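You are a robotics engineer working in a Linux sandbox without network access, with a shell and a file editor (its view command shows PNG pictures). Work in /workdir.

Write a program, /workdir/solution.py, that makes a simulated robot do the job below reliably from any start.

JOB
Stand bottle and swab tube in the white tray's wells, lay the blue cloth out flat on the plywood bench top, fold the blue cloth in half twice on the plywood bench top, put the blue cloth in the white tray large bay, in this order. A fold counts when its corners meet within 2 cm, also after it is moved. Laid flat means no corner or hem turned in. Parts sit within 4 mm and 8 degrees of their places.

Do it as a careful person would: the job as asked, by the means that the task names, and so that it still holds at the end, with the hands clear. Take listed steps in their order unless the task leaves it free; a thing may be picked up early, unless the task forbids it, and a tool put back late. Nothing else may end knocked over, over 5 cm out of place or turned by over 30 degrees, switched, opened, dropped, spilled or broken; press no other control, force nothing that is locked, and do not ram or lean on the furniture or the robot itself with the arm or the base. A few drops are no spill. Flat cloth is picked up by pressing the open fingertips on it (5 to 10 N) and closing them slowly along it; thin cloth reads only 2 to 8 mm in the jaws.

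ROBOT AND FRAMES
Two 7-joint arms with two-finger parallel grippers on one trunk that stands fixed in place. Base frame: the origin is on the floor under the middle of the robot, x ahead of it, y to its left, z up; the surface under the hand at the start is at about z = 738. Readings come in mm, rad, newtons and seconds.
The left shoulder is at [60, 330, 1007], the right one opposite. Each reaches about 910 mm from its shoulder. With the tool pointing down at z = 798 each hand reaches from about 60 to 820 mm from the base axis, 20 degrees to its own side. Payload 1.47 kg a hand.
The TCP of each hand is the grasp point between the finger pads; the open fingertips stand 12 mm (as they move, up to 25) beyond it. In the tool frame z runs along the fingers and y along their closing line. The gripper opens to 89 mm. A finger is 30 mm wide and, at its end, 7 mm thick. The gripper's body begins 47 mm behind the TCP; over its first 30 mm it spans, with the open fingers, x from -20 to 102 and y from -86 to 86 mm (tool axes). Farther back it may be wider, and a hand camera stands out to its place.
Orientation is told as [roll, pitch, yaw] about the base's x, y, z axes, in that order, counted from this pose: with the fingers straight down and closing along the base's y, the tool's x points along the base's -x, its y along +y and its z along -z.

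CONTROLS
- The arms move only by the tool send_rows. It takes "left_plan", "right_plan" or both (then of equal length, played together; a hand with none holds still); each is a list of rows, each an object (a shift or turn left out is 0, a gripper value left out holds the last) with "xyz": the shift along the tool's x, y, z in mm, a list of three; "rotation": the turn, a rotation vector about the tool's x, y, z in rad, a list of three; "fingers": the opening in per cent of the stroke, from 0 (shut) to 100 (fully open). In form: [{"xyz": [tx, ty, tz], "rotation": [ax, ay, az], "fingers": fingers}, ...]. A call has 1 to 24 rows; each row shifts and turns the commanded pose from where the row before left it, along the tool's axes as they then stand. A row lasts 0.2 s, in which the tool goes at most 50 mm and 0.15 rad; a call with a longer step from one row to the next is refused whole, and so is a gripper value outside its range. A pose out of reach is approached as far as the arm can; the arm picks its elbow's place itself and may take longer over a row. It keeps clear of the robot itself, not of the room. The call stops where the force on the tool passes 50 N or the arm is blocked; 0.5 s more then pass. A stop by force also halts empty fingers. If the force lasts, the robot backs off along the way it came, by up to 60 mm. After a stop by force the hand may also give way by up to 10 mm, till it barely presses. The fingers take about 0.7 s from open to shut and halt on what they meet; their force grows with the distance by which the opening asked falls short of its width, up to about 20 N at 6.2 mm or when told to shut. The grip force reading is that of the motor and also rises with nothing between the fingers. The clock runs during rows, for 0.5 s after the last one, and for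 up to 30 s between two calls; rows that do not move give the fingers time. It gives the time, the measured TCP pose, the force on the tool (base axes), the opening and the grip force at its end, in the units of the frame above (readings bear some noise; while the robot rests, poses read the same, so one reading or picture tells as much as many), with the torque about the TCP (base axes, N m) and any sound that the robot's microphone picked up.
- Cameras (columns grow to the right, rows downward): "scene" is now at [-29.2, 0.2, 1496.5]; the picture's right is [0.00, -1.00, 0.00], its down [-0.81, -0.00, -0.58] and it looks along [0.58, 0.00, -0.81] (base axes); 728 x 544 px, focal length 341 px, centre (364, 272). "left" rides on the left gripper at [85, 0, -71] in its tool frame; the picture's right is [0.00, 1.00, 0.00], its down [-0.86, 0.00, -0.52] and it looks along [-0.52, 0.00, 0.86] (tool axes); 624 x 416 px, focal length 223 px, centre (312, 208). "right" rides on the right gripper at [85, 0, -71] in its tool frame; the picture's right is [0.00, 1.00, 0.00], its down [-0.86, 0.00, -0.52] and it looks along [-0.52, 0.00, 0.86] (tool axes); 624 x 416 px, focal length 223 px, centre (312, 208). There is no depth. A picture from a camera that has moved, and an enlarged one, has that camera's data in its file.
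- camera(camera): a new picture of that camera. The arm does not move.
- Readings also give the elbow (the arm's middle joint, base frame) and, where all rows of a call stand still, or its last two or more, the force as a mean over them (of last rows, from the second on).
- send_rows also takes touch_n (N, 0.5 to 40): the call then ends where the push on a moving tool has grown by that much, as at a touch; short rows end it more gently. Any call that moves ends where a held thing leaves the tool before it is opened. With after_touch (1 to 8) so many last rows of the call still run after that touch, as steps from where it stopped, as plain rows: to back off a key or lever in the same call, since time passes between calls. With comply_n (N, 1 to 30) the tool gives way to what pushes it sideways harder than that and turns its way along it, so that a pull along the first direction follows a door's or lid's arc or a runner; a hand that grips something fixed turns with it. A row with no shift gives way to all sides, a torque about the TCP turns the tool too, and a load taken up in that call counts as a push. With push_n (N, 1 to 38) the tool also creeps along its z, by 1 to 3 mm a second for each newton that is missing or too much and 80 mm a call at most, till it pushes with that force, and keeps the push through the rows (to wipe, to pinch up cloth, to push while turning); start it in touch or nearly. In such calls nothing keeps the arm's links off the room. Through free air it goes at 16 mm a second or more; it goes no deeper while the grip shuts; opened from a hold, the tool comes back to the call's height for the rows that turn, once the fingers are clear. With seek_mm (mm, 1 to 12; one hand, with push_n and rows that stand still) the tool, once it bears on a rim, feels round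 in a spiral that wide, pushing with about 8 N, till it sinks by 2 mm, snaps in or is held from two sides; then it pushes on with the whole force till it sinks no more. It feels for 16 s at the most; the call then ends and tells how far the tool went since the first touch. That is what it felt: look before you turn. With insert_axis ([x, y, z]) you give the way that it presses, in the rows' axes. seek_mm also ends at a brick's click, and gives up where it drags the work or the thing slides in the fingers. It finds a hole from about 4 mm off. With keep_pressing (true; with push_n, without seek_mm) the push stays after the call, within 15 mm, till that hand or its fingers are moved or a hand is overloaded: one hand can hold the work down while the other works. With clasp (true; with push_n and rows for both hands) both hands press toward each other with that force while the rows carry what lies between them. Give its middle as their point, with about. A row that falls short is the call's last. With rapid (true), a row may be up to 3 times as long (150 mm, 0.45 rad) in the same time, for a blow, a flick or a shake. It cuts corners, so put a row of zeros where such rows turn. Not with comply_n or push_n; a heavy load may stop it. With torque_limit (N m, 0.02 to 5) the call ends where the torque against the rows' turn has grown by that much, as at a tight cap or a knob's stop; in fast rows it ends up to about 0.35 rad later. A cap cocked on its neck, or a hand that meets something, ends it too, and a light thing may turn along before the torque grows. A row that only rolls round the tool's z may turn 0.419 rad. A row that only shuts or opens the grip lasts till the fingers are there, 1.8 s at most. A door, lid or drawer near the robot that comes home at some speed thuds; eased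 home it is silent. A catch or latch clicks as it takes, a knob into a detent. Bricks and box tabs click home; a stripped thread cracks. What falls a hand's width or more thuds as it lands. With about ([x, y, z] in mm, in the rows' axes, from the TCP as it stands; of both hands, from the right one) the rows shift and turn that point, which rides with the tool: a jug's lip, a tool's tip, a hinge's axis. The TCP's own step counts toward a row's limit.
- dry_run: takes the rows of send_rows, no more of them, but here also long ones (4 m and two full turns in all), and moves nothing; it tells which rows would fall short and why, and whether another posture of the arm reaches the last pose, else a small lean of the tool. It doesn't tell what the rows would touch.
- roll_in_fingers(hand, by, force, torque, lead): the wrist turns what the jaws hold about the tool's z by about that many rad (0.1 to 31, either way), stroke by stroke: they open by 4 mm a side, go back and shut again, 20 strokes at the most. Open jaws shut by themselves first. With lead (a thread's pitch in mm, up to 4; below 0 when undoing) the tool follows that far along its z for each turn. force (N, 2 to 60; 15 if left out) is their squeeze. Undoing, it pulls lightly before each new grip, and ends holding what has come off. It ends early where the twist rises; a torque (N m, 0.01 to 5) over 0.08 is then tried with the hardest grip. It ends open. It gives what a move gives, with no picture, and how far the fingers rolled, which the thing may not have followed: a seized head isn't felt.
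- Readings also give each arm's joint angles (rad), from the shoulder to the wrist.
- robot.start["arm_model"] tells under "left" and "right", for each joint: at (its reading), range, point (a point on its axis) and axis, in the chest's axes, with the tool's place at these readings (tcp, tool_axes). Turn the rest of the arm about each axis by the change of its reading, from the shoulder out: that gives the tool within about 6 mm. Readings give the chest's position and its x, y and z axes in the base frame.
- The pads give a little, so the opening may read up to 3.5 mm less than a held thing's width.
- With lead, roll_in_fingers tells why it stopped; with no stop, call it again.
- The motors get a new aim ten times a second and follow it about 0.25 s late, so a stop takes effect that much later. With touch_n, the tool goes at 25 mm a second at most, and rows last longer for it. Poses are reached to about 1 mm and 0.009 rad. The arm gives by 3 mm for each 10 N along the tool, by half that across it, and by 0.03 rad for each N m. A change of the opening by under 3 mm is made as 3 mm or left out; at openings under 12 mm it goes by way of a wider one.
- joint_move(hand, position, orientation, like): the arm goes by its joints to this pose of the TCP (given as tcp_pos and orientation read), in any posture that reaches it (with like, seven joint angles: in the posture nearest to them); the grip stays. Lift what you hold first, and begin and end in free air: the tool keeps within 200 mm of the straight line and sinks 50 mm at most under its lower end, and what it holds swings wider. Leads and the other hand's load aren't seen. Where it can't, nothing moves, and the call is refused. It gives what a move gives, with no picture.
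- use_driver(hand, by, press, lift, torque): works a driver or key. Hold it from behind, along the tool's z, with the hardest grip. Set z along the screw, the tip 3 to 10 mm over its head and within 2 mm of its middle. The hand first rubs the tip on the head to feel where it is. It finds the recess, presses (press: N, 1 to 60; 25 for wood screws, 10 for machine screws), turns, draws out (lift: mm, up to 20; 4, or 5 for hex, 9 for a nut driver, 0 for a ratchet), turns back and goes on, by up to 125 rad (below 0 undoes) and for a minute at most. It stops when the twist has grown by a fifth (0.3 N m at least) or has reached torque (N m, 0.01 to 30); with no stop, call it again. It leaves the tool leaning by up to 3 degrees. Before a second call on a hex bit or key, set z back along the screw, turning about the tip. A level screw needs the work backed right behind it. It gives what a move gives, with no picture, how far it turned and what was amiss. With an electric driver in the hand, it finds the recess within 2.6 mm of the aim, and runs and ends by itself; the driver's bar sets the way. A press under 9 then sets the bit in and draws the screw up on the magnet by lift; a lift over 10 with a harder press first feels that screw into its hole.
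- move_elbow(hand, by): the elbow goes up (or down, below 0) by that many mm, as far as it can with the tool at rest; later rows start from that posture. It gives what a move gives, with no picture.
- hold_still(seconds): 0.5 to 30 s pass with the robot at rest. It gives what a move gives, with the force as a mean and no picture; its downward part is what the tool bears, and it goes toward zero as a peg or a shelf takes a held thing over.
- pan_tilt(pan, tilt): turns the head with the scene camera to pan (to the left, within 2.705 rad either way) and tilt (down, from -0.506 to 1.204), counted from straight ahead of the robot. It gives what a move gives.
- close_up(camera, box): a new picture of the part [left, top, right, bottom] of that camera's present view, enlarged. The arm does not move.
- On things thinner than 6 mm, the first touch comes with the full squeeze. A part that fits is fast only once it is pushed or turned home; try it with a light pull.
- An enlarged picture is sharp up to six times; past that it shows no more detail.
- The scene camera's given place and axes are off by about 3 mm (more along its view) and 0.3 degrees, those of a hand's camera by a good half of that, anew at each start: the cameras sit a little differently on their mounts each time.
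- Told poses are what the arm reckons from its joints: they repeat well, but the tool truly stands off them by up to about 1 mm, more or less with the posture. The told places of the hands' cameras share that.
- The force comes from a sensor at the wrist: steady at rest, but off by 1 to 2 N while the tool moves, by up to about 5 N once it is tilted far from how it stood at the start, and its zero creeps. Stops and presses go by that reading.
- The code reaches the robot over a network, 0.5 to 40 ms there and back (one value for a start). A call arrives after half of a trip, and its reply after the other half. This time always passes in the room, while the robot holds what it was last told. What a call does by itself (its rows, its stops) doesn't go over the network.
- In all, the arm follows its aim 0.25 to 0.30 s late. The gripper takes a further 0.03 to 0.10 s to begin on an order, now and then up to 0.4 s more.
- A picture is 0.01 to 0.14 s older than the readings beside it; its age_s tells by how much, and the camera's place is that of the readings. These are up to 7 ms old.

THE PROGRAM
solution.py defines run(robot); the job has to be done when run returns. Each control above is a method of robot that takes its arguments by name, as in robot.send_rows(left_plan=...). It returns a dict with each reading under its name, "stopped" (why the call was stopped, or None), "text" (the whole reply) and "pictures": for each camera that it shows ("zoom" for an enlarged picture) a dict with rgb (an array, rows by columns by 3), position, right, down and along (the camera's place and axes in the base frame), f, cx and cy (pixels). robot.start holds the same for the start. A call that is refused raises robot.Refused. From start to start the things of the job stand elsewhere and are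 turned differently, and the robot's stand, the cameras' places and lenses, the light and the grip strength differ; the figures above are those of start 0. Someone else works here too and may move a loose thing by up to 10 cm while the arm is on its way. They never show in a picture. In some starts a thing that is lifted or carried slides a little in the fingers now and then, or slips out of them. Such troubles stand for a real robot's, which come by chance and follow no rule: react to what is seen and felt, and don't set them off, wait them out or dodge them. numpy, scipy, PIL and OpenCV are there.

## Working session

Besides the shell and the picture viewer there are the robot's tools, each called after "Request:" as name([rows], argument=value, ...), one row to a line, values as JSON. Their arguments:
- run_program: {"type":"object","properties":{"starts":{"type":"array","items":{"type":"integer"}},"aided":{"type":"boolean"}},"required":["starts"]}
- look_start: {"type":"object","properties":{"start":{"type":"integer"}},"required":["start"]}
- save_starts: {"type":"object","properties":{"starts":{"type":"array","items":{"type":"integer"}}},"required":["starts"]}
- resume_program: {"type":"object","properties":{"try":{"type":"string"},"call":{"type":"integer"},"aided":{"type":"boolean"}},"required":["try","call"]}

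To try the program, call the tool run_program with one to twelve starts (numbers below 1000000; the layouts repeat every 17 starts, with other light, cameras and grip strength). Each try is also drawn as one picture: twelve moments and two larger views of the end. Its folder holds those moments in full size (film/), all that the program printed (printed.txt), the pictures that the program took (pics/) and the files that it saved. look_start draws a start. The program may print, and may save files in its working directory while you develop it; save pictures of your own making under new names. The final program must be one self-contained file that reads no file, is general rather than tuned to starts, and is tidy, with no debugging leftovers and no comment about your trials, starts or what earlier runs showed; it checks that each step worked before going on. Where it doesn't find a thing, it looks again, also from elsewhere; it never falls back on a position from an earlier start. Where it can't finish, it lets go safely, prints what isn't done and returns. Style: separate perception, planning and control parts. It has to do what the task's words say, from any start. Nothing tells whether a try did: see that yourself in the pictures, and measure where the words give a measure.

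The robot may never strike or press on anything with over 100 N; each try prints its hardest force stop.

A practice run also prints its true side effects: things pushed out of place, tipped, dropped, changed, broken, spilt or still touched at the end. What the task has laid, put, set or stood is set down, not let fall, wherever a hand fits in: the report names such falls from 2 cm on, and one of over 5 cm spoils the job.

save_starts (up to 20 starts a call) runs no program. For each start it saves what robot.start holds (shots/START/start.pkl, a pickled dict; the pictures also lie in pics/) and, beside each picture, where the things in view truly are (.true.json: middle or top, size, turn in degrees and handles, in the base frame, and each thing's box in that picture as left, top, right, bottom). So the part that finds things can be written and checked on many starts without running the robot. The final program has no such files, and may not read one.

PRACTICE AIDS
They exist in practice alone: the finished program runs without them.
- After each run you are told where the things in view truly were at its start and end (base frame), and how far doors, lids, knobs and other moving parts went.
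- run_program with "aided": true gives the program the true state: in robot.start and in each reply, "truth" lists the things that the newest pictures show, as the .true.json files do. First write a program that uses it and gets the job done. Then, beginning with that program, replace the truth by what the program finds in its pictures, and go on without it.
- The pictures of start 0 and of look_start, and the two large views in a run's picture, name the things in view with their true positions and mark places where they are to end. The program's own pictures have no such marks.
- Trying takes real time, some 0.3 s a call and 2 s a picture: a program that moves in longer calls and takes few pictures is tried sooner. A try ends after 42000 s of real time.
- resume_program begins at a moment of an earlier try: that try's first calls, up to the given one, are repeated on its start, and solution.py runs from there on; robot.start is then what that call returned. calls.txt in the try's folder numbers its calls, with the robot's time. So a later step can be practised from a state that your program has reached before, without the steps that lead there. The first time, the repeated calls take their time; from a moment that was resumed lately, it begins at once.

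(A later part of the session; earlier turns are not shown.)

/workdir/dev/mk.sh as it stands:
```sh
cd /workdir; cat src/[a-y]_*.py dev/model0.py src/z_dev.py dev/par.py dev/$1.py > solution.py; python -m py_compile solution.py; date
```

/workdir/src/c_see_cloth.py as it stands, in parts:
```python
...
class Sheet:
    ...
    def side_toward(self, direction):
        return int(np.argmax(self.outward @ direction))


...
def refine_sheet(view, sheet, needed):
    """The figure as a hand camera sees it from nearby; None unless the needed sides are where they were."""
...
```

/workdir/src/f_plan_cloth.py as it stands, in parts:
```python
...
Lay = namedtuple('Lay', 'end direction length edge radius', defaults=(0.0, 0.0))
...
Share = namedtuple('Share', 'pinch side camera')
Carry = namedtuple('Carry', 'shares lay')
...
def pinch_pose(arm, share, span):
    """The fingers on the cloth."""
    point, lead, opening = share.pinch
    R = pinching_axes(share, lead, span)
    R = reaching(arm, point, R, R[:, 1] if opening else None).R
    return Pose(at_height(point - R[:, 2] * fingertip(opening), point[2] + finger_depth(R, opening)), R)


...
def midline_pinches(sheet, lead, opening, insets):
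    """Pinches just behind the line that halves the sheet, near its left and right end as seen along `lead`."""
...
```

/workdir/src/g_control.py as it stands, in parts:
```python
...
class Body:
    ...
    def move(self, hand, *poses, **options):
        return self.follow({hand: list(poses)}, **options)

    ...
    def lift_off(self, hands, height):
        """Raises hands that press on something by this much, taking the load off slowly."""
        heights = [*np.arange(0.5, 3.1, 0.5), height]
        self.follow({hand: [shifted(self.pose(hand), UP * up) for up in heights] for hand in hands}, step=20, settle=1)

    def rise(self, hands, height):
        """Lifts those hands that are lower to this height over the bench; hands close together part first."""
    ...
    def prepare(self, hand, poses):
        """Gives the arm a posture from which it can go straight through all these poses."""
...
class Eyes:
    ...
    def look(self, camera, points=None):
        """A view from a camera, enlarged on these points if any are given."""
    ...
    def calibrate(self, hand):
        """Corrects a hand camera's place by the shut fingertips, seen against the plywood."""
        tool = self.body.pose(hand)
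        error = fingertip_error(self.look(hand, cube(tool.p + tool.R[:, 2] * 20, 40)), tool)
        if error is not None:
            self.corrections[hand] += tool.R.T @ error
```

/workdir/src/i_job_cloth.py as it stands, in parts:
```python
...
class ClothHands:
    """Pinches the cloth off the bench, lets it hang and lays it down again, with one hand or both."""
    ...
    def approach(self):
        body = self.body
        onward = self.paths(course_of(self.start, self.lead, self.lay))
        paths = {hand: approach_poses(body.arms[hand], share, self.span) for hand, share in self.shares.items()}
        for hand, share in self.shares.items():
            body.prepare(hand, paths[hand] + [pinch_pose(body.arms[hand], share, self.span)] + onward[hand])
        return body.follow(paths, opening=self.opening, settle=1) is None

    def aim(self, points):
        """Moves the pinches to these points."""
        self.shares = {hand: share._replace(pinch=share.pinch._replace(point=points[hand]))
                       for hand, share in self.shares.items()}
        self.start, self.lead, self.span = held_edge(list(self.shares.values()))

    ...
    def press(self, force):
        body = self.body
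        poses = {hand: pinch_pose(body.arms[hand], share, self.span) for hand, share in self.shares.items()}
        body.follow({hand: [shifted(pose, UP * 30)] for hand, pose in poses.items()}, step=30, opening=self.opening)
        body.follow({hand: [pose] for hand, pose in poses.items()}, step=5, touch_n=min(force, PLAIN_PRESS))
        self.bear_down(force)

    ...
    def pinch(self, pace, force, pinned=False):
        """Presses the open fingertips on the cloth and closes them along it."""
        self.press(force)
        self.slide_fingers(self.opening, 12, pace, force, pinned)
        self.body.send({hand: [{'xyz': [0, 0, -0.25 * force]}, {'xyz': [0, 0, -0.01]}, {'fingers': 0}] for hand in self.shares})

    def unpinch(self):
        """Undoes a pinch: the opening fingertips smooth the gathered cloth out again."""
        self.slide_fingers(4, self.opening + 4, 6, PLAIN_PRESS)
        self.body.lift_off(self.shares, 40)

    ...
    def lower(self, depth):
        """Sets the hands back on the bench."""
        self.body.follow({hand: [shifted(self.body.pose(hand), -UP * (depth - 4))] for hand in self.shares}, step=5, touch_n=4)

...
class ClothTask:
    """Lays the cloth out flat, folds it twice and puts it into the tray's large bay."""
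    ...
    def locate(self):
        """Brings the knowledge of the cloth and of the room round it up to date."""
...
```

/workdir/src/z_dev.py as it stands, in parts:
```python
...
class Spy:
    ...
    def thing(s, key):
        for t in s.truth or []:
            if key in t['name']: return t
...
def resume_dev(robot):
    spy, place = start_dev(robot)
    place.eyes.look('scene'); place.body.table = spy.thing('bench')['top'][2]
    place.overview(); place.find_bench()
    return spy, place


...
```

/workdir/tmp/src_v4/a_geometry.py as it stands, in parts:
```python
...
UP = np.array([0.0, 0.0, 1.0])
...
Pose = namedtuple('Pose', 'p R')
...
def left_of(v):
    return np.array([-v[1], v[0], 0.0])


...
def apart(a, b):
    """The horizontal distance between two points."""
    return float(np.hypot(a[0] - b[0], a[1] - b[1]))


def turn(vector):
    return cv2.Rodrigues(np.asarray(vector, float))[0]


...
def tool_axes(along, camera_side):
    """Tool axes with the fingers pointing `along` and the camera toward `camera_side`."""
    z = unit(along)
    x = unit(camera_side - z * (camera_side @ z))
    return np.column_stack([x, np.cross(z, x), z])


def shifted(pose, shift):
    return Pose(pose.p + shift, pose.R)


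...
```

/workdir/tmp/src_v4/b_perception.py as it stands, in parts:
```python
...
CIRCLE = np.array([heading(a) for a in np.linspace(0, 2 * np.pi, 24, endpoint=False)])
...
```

```bash
cd /workdir; cat > dev/x20.py <<'E'
def run(robot):
    global pinching_axes
    spy, place = resume_dev(robot); task = ClothTask(place); ahead = place.bench.ahead; left = left_of(ahead); body = place.body
    pose = Pose(place.tray.place(0, -250) + UP * 120 + ahead * 200, tool_axes(-UP, -left)); body.prepare('left', [pose]); body.move('left', pose, opening=0, settle=2); place.eyes.calibrate('left')
    task.locate(); sheet = task.cloth.sheet; near = sheet.side_toward(-ahead); out = sheet.outward[near]
    def own(p):
        spy.tag = '_t'; place.eyes.look('left', p + CIRCLE * 50); spy.tag = ''
        return np.array(spy.thing('cloth')['own_corners'])
    def widths(p): o = own(p); return np.array([apart(o[2], o[3]), apart(o[0], o[1])])
    for k, (off, tilt, push, opening, inset) in enumerate(TRIALS):
        def pinching_axes(share, lead, span):
            outward = left_of(lead) * share.side
            return tool_axes(-UP * np.cos(tilt) - outward * np.sin(tilt), outward * share.camera)
        p = midline_pinches(sheet, left, opening, (28, 20))[0]; p = p._replace(point=p.point + p.lead * (off + 3))
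        hands = ClothHands(place, Carry({'left': Share(p, 1, -1)}, Lay(p.point, left, 0)))
        if k == 0:
            hands.approach(); seen = refine_sheet(place.eyes.look('left'), sheet, ())
            print('edge', (own(p.point) - seen.middles[near]) @ out)
        edge = p.point + out * ((seen.middles[near] - p.point) @ out)
        hands.aim({'left': edge - out * 28}); hands.press(3)
        body.move('left', shifted(body.pose('left'), -out * push), step=5, push_n=3); body.lift_off(['left'], 15)
        hands.aim({'left': edge - out * inset}); body.move('left', shifted(pinch_pose(body.arms['left'], hands.shares['left'], 0), UP * 30))
        w = widths(edge); hands.pinch(4, 7); a = body.opening('left'); g = w - widths(edge); hands.rise(35)
        place.eyes.look('scene', edge + CIRCLE * 60)
        print('\n', (off, tilt, push, opening, inset), 'gather', g, a, body.opening('left'), end=' ')
        if k < len(TRIALS) - 1: hands.lower(35); hands.unpinch()
TRIALS = [(0, 0.26, 22, 48, 17), (-83, 0.26, 22, 48, 17), (83, 0.26, 14, 48, 17)]
E
sh dev/mk.sh x20
```

```text
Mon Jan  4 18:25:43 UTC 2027
```

Request:
resume_program(try="035_start2", call=271, aided=true)

```text
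start 2: the program ran to its end; ended at 598 s after 66 calls; force stops 0; side effects: none; picture: runs/057_start2/film.png
truly, at the start (base frame, mm): orange cleaner bottle middle [427.0, -161.0, 760.0], turned -85.0 degrees; green swab tube middle [424.0, -218.0, 754.0], turned -91.0 degrees; blue cloth middle [579.0, -156.0, 762.0], its own corners [[704.0, -212.0, 742.0], [654.0, -131.0, 742.0], [504.0, -99.0, 742.0], [529.0, -219.0, 753.0]], 28% lying open; plywood bench top top [659.0, 296.0, 742.0], turned -86.0 degrees; white tray large bay top [421.0, 378.0, 745.0], turned -86.0 degrees; white cleaning tray middle [457.0, 381.0, 756.0], turned -86.0 degrees
truly, at the end (base frame, mm): blue cloth middle [459.0, 0.0, 744.0], its own corners [[390.0, -172.0, 747.0], [369.0, 149.0, 753.0], [378.0, 165.0, 745.0], [391.0, -164.0, 746.0]], 50% lying open; white tray large bay top [421.0, 378.0, 745.0], turned -86.0 degrees; white cleaning tray middle [457.0, 380.0, 756.0], turned -86.0 degrees
50 run edge [ -1.3  -2.  -12.2  -2.9]

 (0, 0.26, 22, 48, 17) gather [0. 0.] 0.0 0.0 un(l0.0) 
 (-83, 0.26, 22, 48, 17) gather [ 0. -1.] 0.0 0.0 un(l0.0) 
 (83, 0.26, 14, 48, 17) gather [0. 0.] 0.0 0.0
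```

```bash
cd /workdir; r=runs/057_start2; python dev/view.py 3 500 $(ls $r/snap*_t.pkl | sed -n '1p;2p;3p;4p;6p') $(ls $r/snap*scene.pkl | tail -3 | head -1)
```

```text
(no output)
```

View /workdir/tmp/a.png

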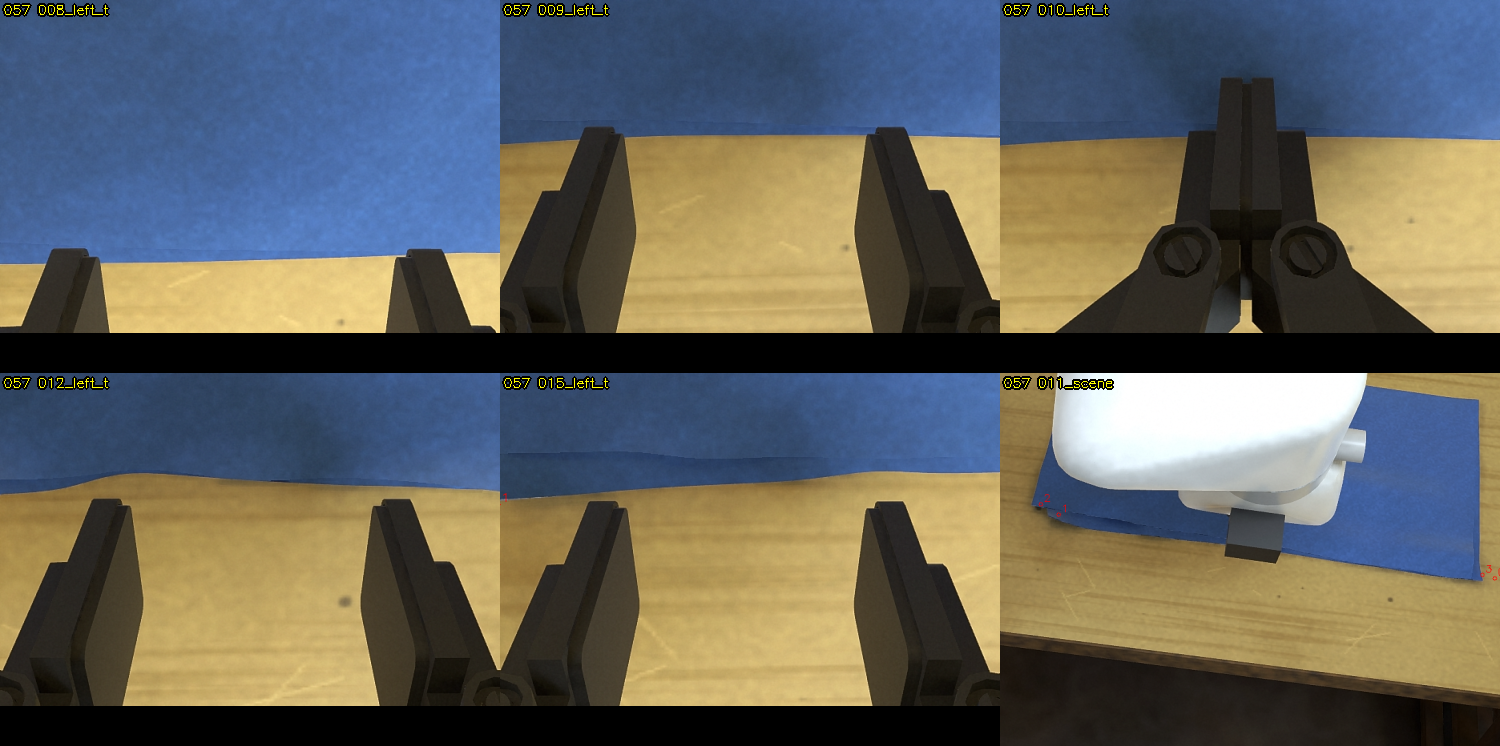

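```bash
cd /workdir; cat > dev/x21.py <<'E'
def run(robot):
    spy, place = resume_dev(robot); task = ClothTask(place); ahead = place.bench.ahead; left = left_of(ahead); body = place.body
    task.locate(); sheet = task.cloth.sheet
    def show(tag):
        spy.tag = '_t'; place.eyes.look('scene', sheet.middle + ahead * 40 + CIRCLE * 170); spy.tag = ''
        o = np.array(spy.thing('cloth')['own_corners']); print(tag, np.array([apart(o[2], o[3]), apart(o[0], o[1])]), body.opening('right'), end='; ')
    p = midline_pinches(sheet, left, 48, (25, 20))[1]; p = p._replace(point=p.point + p.lead * 3)
    hands = ClothHands(place, Carry({'right': Share(p, -1, 1)}, Lay(p.point, left, 0)))
    hands.approach(); show('flat'); hands.pinch(4, 7); show('pinched')
    for a, u, pitch in ((0, 0, 0.25), (40, 10, 0), (40, 20, 0), (30, 30, -0.25), (20, -50, 0.25)):
        q = body.pose('right'); tip = q.p + q.R[:, 2] * 20; R = turn(left * pitch) @ q.R
        body.move('right', Pose(tip + ahead * a + UP * (u + 4 * (pitch > 0)) - R[:, 2] * 20, R), step=12, settle=1); show(str((a, u, pitch)))
E
sh dev/mk.sh x21
```

```text
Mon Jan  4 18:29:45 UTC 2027
```

Request:
resume_program(try="035_start2", call=271, aided=true)

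```text
start 2: the program ran to its end; ended at 533 s after 26 calls; force stops 0; side effects: screen cloth is still touched; picture: runs/058_start2/film.png
truly, at the start (base frame, mm): orange cleaner bottle middle [427.0, -161.0, 760.0], turned -85.0 degrees; green swab tube middle [424.0, -218.0, 754.0], turned -91.0 degrees; blue cloth middle [579.0, -156.0, 762.0], its own corners [[704.0, -212.0, 742.0], [654.0, -131.0, 742.0], [504.0, -99.0, 742.0], [529.0, -219.0, 753.0]], 28% lying open; plywood bench top top [659.0, 296.0, 742.0], turned -86.0 degrees; white tray large bay top [421.0, 378.0, 745.0], turned -86.0 degrees; white cleaning tray middle [457.0, 381.0, 756.0], turned -86.0 degrees
truly, at the end (base frame, mm): orange cleaner bottle middle [561.0, 439.0, 804.0], turned -54.0 degrees; green swab tube middle [569.0, 336.0, 785.0], turned -62.0 degrees; blue cloth middle [569.0, 3.0, 748.0], its own corners [[496.0, -130.0, 746.0], [470.0, 105.0, 752.0], [478.0, 122.0, 744.0], [499.0, -120.0, 745.0]], 39% lying open; plywood bench top top [659.0, 296.0, 742.0], turned -86.0 degrees; white tray large bay top [421.0, 378.0, 745.0], turned -86.0 degrees; white cleaning tray middle [457.0, 380.0, 756.0], turned -86.0 degrees
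50 run flat [337.4 330.9] 48.1; pinched [321.2 316.8] 2.3; (0, 0, 0.25) [321.2 316.8] 2.3; (40, 10, 0) [290.6 285.3] 2.3; (40, 20, 0) [263.9 257.6] 2.3; (30, 30, -0.25) [244.  238.8] 2.3; (20, -50, 0.25) [242.9 236.4] 2.3;
```

```bash
cd /workdir; r=runs/058_start2; python dev/view.py 3 500 $(ls $r/snap*_t.pkl | tail -6)
```

```text
(no output)
```

View /workdir/tmp/a.png

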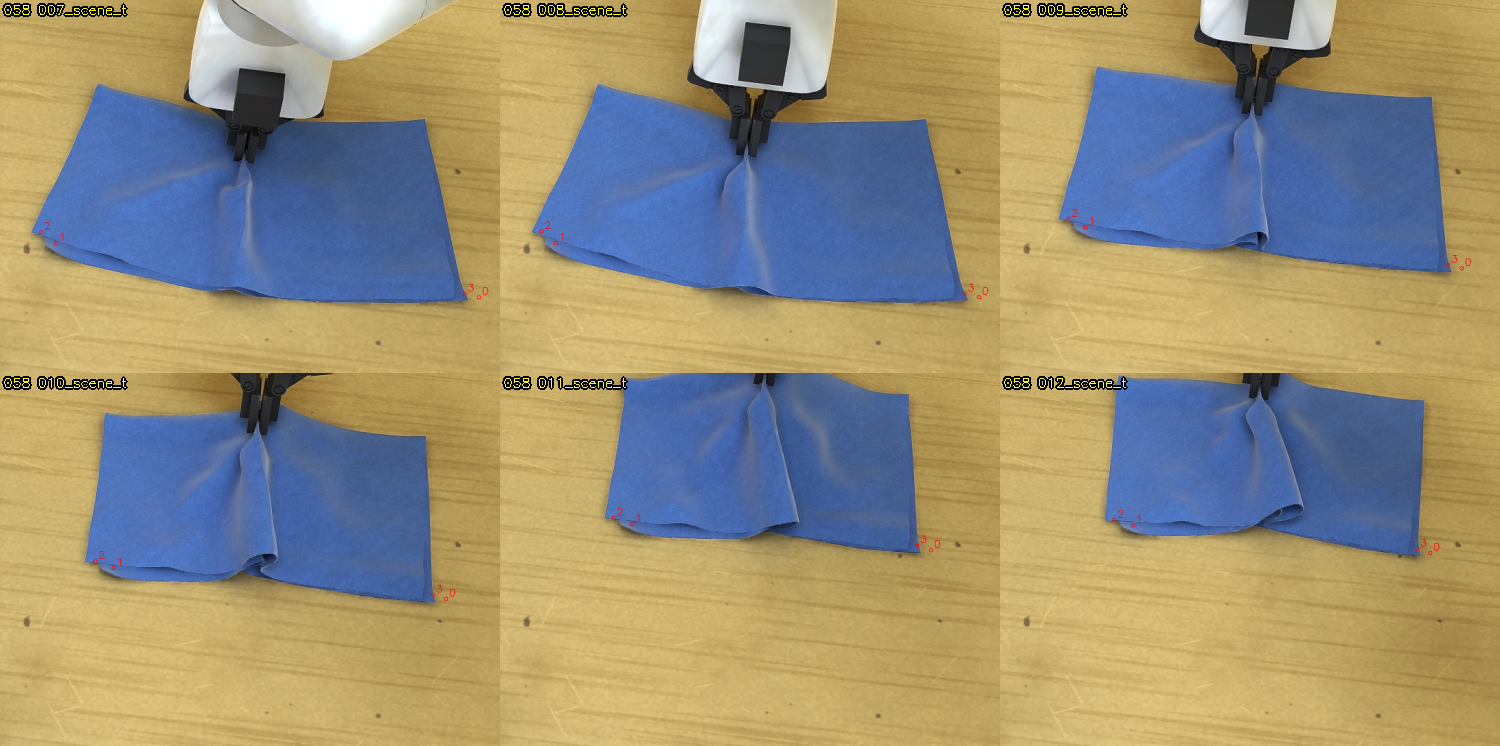

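```bash
cd /workdir && wc -l src/*.py && cat src/i_job_cloth.py
```

```text
   113 src/a_geometry.py
   421 src/b_perception.py
   200 src/c_see_cloth.py
   101 src/d_arm.py
    81 src/e_plan_items.py
   308 src/f_plan_cloth.py
   179 src/g_control.py
   283 src/h_job_items.py
   373 src/i_job_cloth.py
    30 src/j_run.py
   134 src/z_dev.py
  2223 total


# A light press gathers only the top layer of the cloth, a firm one also the layer under it.
LIGHT_PRESS, PLAIN_PRESS, FIRM_PRESS = 4.0, 7.0, 20.0
SLOW_PINCH = 4.0
# What the jaws read at least on one layer of cloth, on two layers, and on a wad.
ONE_LAYER, TWO_LAYERS, WAD = 1.3, 2.65, 6.5
MOST_LOPSIDED = 12.0
SPREADING_MOVES, FOLDING_ATTEMPTS = 20, 5


class ClothHands:
    """Pinches the cloth off the bench, lets it hang and lays it down again, with one hand or both."""

    def __init__(self, place, carry):
        self.body, self.eyes = place.body, place.eyes
        self.shares, self.lay = carry
        self.opening = max(share.pinch.opening for share in self.shares.values())
        self.start, self.lead, self.span = held_edge(list(self.shares.values()))

    def only(self, hands):
        """The same work, done by these hands alone."""
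        part = copy.copy(self)
        part.shares = {hand: self.shares[hand] for hand in hands}
        return part

    def paths(self, course):
        return {hand: [holding_pose(self.body.arms[hand], share, self.span, *step) for step in course]
                for hand, share in self.shares.items()}

    def holds(self):
        return all(self.body.opening(hand) > ONE_LAYER for hand in self.shares)

    def approach(self):
        body = self.body
        onward = self.paths(course_of(self.start, self.lead, self.lay))
        paths = {hand: approach_poses(body.arms[hand], share, self.span) for hand, share in self.shares.items()}
        for hand, share in self.shares.items():
            body.prepare(hand, paths[hand] + [pinch_pose(body.arms[hand], share, self.span)] + onward[hand])
        return body.follow(paths, opening=self.opening, settle=1) is None

    def aim(self, points):
        """Moves the pinches to these points."""
        self.shares = {hand: share._replace(pinch=share.pinch._replace(point=points[hand]))
                       for hand, share in self.shares.items()}
        self.start, self.lead, self.span = held_edge(list(self.shares.values()))

    def aim_at_cloth(self, cloth):
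        """Corrects the pinches by the hand cameras; tells whether the cloth still lies there."""
        shifts = {hand: cloth_shift(self.eyes.look(hand, share.pinch.point + CIRCLE * 90), cloth, share.pinch.point)
                  for hand, share in self.shares.items()}
        if any(shift is None for shift in shifts.values()) and has_moved(self.eyes.look('scene'), cloth):
            note('The cloth has moved.')
            return False
        self.aim({hand: share.pinch.point + (0 if shifts[hand] is None else shifts[hand]) for hand, share in self.shares.items()})
        return True

    def aim_at_sheet(self, sheet):
        """Corrects the pinches by the sheet's sides as the hand cameras see them; tells whether they do."""
        points = {}
        for hand, share in self.shares.items():
            point, front = share.pinch.point, sheet.side_toward(share.pinch.lead)
            seen = refine_sheet(self.eyes.look(hand), sheet, (front, (front + 2) % 4))
            if seen is None:
                note('The cloth has moved.')
                return False
            depths = np.sum((sheet.middles - point) * sheet.outward, axis=1)
            weights = np.roll(depths, 2) / (depths + np.roll(depths, 2))
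            points[hand] = point + weights * np.sum((seen.middles - sheet.middles) * sheet.outward, axis=1) @ sheet.outward
        self.aim(points)
        return True

    def bear_down(self, force):
        self.body.send({hand: [{}, {}] for hand in self.shares}, push_n=force)

    def press(self, force):
        body = self.body
        poses = {hand: pinch_pose(body.arms[hand], share, self.span) for hand, share in self.shares.items()}
        body.follow({hand: [shifted(pose, UP * 30)] for hand, pose in poses.items()}, step=30, opening=self.opening)
        body.follow({hand: [pose] for hand, pose in poses.items()}, step=5, touch_n=min(force, PLAIN_PRESS))
        self.bear_down(force)

    def slide_fingers(self, start, end, pace, force, pinned=False):
        """Changes the opening with the fingertips pressed on the cloth; if `pinned`, the trailing one stays put."""
        count, plans = max(1, int(abs(end - start) / pace)), {}
        for hand, share in self.shares.items():
            shift = self.body.pose(hand).R.T @ share.pinch.lead * pinned * (end - start) / count / 2
            plans[hand] = [{}, {}] + [{'xyz': shift.tolist(), 'fingers': 100 * opening / STROKE}
                                      for opening in np.linspace(start, end, count + 1)[1:]]
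        self.body.send(plans, push_n=force)

    def pinch(self, pace, force, pinned=False):
        """Presses the open fingertips on the cloth and closes them along it."""
        self.press(force)
        self.slide_fingers(self.opening, 12, pace, force, pinned)
        self.body.send({hand: [{'xyz': [0, 0, -0.25 * force]}, {'xyz': [0, 0, -0.01]}, {'fingers': 0}] for hand in self.shares})

    def unpinch(self):
        """Undoes a pinch: the opening fingertips smooth the gathered cloth out again."""
        self.slide_fingers(4, self.opening + 4, 6, PLAIN_PRESS)
        self.body.lift_off(self.shares, 40)

    def take_hold(self, force, thinnest, tries, pinned=False):
        """Pinches the flat cloth and lifts it a little; a hand that then holds too little or a wad pinches again."""
        def amiss():
            return [hand for hand in self.shares if not thinnest < self.body.opening(hand) < WAD]

        hands = self
        for tries_left in reversed(range(tries)):
            hands.pinch(SLOW_PINCH, force, pinned)
            if not amiss():
                self.rise(20)
                if not amiss():
                    return True
                self.lower(20)
            hands = self.only(amiss())
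            (hands if tries_left else self).unpinch()
        return False

    def holds_evenly(self):
        """Whether as much cloth lies before the lifted line as behind it."""
        self.rise(25)
        return all(abs(lopsidedness(self.eyes.look(hand), share.pinch.point, share.pinch.lead, self.start)) < MOST_LOPSIDED
                   for hand, share in self.shares.items())

    def rise(self, height):
        self.body.follow({hand: [shifted(self.body.pose(hand), UP * height)] for hand in self.shares}, step=20, settle=1)

    def lower(self, depth):
        """Sets the hands back on the bench."""
        self.body.follow({hand: [shifted(self.body.pose(hand), -UP * (depth - 4))] for hand in self.shares}, step=5, touch_n=4)

    def carry(self, course, step):
        """Goes through a course to its end, also if the cloth slips or an arm falls short on the way."""
        paths = self.paths(course)
        for _ in range(6):
            self.body.follow(paths, step=step)
            points = np.mean([[pose.p for pose in poses] for poses in paths.values()], axis=0)
            gaps = np.linalg.norm(points - np.mean([self.body.pose(hand).p for hand in paths], axis=0), axis=1)
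            if gaps[-1] < 8:
                return
            paths = {hand: poses[min(int(np.argmin(gaps)) + 1, len(poses) - 1):] for hand, poses in paths.items()}

    def lift(self):
        self.carry(lifting_course(self.start, self.lead, self.lay), 35)

    def lift_straight(self):
        course = lifting_course(self.start, self.lead, self.lay)
        self.span *= 1.012
        self.carry([(at_height(self.start, course[-1][0][2]), self.lead)], 20)
        self.carry(course[2:], 20)

    def stretch(self):
        """Draws the hands apart until the held edge is taut."""
        if len(self.shares) == 2 and self.holds():
            self.span = 1.12 * CLOTH_SIDE
            self.body.follow(self.paths(lifting_course(self.start, self.lead, self.lay)[-1:]), step=4, touch_n=2.2)
            tips = [pose.p + pose.R[:, 2] * fingertip(0) for pose in map(self.body.pose, self.shares)]
            self.span = apart(*tips) - 5

    def lay_down(self):
        course = laying_course(self.lay)
        if self.holds():
            self.carry(course[:1], 30)
        self.carry(course[1:] if self.holds() else course[2:], 25)
        self.let_go(60)

    def let_go(self, opening):
        """Opens the fingers while they move on, so that the pinched fold falls forward."""
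        end, ahead = laying_course(self.lay)[-1]
        away = [(end + ahead * opening * along + UP * up, ahead) for along, up in ((0.17, 0), (0.33, 0), (0.47, 0), (0.5, 42), (0.5, 90))]
        self.body.follow(self.paths(away), opening=[opening * share for share in (0.45, 0.85, 1, 1, 1)], step=26)

    def draw(self):
        """Presses the shut fingertips on the cloth and draws it along the bench."""
        body, shift = self.body, at_height(self.lay.end - self.start, 0)
        self.press(LIGHT_PRESS)
        body.follow({hand: [shifted(body.pose(hand), shift)] for hand in self.shares}, step=10, push_n=LIGHT_PRESS)
        body.lift_off(self.shares, 60)

    def stroke(self, height):
        """Skims outward just over the cloth, which pushes a curled corner open, and presses that down."""
        body, way = self.body, self.lead * (STROKE_FROM - STROKE_TO)
        body.lift_off(self.shares, height)
        body.follow({hand: [shifted(body.pose(hand), way), shifted(body.pose(hand), way + UP * (1 - height))]
                     for hand in self.shares}, step=8)
        self.bear_down(LIGHT_PRESS)

    def lead_in(self):
        """Draws the folded cloth by its raised spine over the tray's rim and lets go of it inside."""
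        start, lay, high = at_height(self.body.pose(*self.shares).p, self.body.table), self.lay, UP * (TRAY_HEIGHT + 26)
        self.carry([(start + self.lead * 10 + UP * 25, self.lead), (start + self.lead * 50 + high, self.lead)]
                   + [(lay.end - lay.direction * before + high, lay.direction) for before in (90, 25)] + laying_course(lay)[-1:], 15)
        self.let_go(28)


class ClothTask:
    """Lays the cloth out flat, folds it twice and puts it into the tray's large bay."""

    def __init__(self, place):
        self.place, self.body, self.eyes = place, place.body, place.eyes
        self.chance = np.random.default_rng(0)
        self.stowing_depths = itertools.cycle((30, 36, 42))
        self.cloth = self.room = None

    def locate(self):
        """Brings the knowledge of the cloth and of the room round it up to date."""
        place, height = self.place, self.body.table + 2
        for _ in range(3):
            cloth = find_cloth(place.overview(), height, place.on_bench) or find_cloth(self.eyes.look('scene'), height, place.on_bench)
            if cloth is not None:
                self.cloth = find_cloth(self.eyes.look('scene', cloth.middle + CIRCLE * 300), height, place.on_bench) or cloth
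                self.room = Room(self.body.arms, place.bench, place.tray)
                return
        raise Failure('the cloth is not in sight')

    def hands_for(self, pinches, lays, camera=1):
        carry = plan_carry(self.body.arms, pinches, lays, camera) if all(map(self.room.is_clear, pinches)) else None
        return carry and ClothHands(self.place, carry)

    def shake_out(self, laid, blunt, setbacks):
        """Hangs the cloth from the best hold within reach and lays it down drawn out; the lay's direction, if that came about."""
        options = spreading_options(self.cloth, laid, blunt, 44 + 8 * (setbacks % 2))
        for _, pinches in sorted(options, key=lambda option: -option[0] * self.chance.lognormal(0, 0.2 * min(setbacks, 5))):
            hands = self.hands_for(pinches, self.room.spreading_lays(pinches))
            if hands:
                break
        else:
            raise Failure('the cloth lies out of reach')
        if not (hands.approach() and hands.aim_at_cloth(self.cloth)):
            return None
        hands.pinch(STROKE, LIGHT_PRESS if setbacks % 2 else PLAIN_PRESS)
        if not hands.holds():
            hands.unpinch()
            return None
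        hands.lift()
        hands.stretch()
        hands.lay_down()
        return hands.lay.direction

    def draw(self, shift):
        """Draws the cloth along the bench by the side that faces this way."""
        pinches = drawing_pinches(self.cloth, self.cloth.sheet.side_toward(shift))
        end = (pinches[0].point + pinches[1].point) / 2 + shift
        hands = self.hands_for(pinches, [(0, Lay(end, pinches[0].lead, 0))])
        if hands and hands.approach() and hands.aim_at_cloth(self.cloth):
            hands.draw()
        self.locate()

    def smooth_corners(self, first, pull, height):
        """Strokes two opposite corners open, each while the other hand holds the cloth, and draws them `pull` apart.

        Returns each corner with how blunt it then is, or nothing if the strokes did not come about.
        """
        sheet = self.cloth.sheet
        pair = {index: ClothHands(self.place, carry) for index, carry in plan_strokes(self.body.arms, sheet, first).items()}
        seen = []
        if pair and all(hands.approach() and hands.aim_at_cloth(self.cloth) for hands in pair.values()):
            for hands in pair.values():
                hands.press(LIGHT_PRESS)
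            for hands in pair.values():
                hands.stroke(height)
            if pull > 3:
                self.body.follow({hand: [shifted(self.body.pose(hand), hands.lead * pull / 2)]
                                  for hands in pair.values() for hand in hands.shares}, step=3, push_n=LIGHT_PRESS)
            self.body.lift_off(SIDE, 100)
            seen = [(sheet.corners[index], bluntness(self.eyes.look(*hands.shares), sheet, index)) for index, hands in pair.items()]
        self.locate()
        return [(corner, value) for corner, value in seen if value is not None]

    def smooth(self, height):
        """Opens all four corners and pulls the cloth square; returns the corners that were checked, as above."""
        sheet = self.cloth.sheet
        longer = int(np.argmax(sheet.diagonals))
        along = sheet.corners[longer] - sheet.middle
        seen = self.smooth_corners(longer, 0, height)
        sheet = self.cloth.sheet
        other = int(np.argmin(np.abs((sheet.corners[:2] - sheet.middle) @ along)))
        pull = min(1.3 * (sheet.diagonals.mean() - sheet.diagonals[other]), 30)
        return seen + self.smooth_corners(other, pull, height) if self.lies_open() else seen

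    def lies_open(self):
        return is_open(self.cloth) and self.room.holds(self.cloth.sheet.corners)

    def spread(self, laid):
        """Lays the cloth out flat on the free plywood; `laid` is the way that it was last drawn, if that is known."""
        best, setbacks, smoothings = 0.0 if laid is None else self.cloth.share, 0, 0
        for _ in range(SPREADING_MOVES):
            sheet, blunt = self.cloth.sheet, []
            if self.cloth.share > 0.8 and (laid is not None or not self.room.holds(sheet.corners)):
                back = np.zeros(3) if laid is None else sheet.outward[sheet.side_toward(-laid)] * DRAW_LENGTH
                self.draw(back + self.room.way_in(sheet.corners + back, EDGE_MARGIN + 8))
            for _ in range(2):
                if self.lies_open():
                    seen = self.smooth(5.5 if blunt else 7)
                    blunt = [corner for corner, value in seen if value > 8.5 + smoothings / 3]
                    if len(seen) == 4 and not blunt and self.lies_open() and is_flat(self.cloth, smoothings):
                        return
                    smoothings += 1
            setbacks, best = (0, self.cloth.share) if self.cloth.share > best + 0.04 or blunt else (setbacks + 1, best)
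            laid = self.shake_out(laid, blunt, setbacks)
            self.locate()
        raise Failure('the cloth could not be laid flat')

    def take_midline(self, pinches, lay, camera, force):
        """Pinches up both ends of the line that halves the cloth; the hands that hold it, or None."""
        hands = self.hands_for(pinches, [(0, lay)], camera)
        if hands and hands.approach() and hands.aim_at_sheet(self.cloth.sheet) and hands.take_hold(force, ONE_LAYER, 3):
            return hands
        return None

    def fold_across(self):
        """Lifts the flat cloth by its middle line and lays it down doubled, with the spine away from the robot."""
        pinches = midline_pinches(self.cloth.sheet, self.place.bench.ahead, 44, (22, 22))
        hands = self.take_midline(pinches, self.room.lay_over_edge(CLOTH_SIDE / 2 - 22, CLOTH_SIDE, 80), 1, PLAIN_PRESS)
        if hands and hands.holds_evenly():
            hands.lift_straight()
            hands.lay_down()
        elif hands:
            hands.lower(43)
            hands.unpinch()

    def fold_again(self):
        """Does the same with the doubled cloth; the new spine comes to face the tray."""
        pinches = midline_pinches(self.cloth.sheet, left_of(self.place.bench.ahead), 46, (25, 20))
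        hands = self.take_midline(pinches, self.room.lay_toward_tray(CLOTH_SIDE / 2 - 23), -1, FIRM_PRESS)
        if hands:
            hands.lift_straight()
            hands.lay_down()

    def stow(self):
        """Takes the folded cloth by the spine that faces the tray and leads it into the large bay."""
        carry = plan_stowing(self.cloth.sheet, self.place.tray, next(self.stowing_depths))
        hands = ClothHands(self.place, carry)
        if (self.room.is_clear(carry.shares['left'].pinch) and hands.approach() and hands.aim_at_sheet(self.cloth.sheet)
                and hands.take_hold(PLAIN_PRESS, TWO_LAYERS, 1, True)):
            hands.lead_in()

    def fold_and_stow(self, slack):
        """Takes the flat cloth on, step by step, for as long as it keeps its shape; tells whether it ends in the bay."""
        side = self.cloth.sheet.lengths.mean()
        flat, strip = (side, side, 7), (side, side / 2, slack + 4)
        packet, stowed = (side / 2, side / 2, slack), (side / 2 + 4, side / 2 + 4, slack + 2)
        for step, before, after in ((self.fold_across, flat, strip), (self.fold_again, strip, packet)):
            for _ in range(3):
                step()
                self.locate()
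                if not is_rectangle(self.cloth, *before):
                    break
            if not is_rectangle(self.cloth, *after):
                return False
        for _ in range(5):
            self.stow()
            self.locate()
            if not is_rectangle(self.cloth, *stowed):
                return False
            if lies_in_bay(self.cloth, self.place.tray):
                return True
        return False

    def spines(self):
        """The way that the spines of a cloth face that has been folded once or twice; its own corners lie opposite."""
        ahead, share = self.place.bench.ahead, self.cloth.share
        return None if share > 0.7 else ahead if share > 0.36 else level(ahead + left_of(ahead))

    def run(self):
        self.locate()
        for attempt in range(FOLDING_ATTEMPTS):
            self.spread(self.spines() if attempt else None)
            if self.fold_and_stow(9.5 + 1.5 * attempt):
                return True
            note('The cloth has to be laid out again.')
        return False
```

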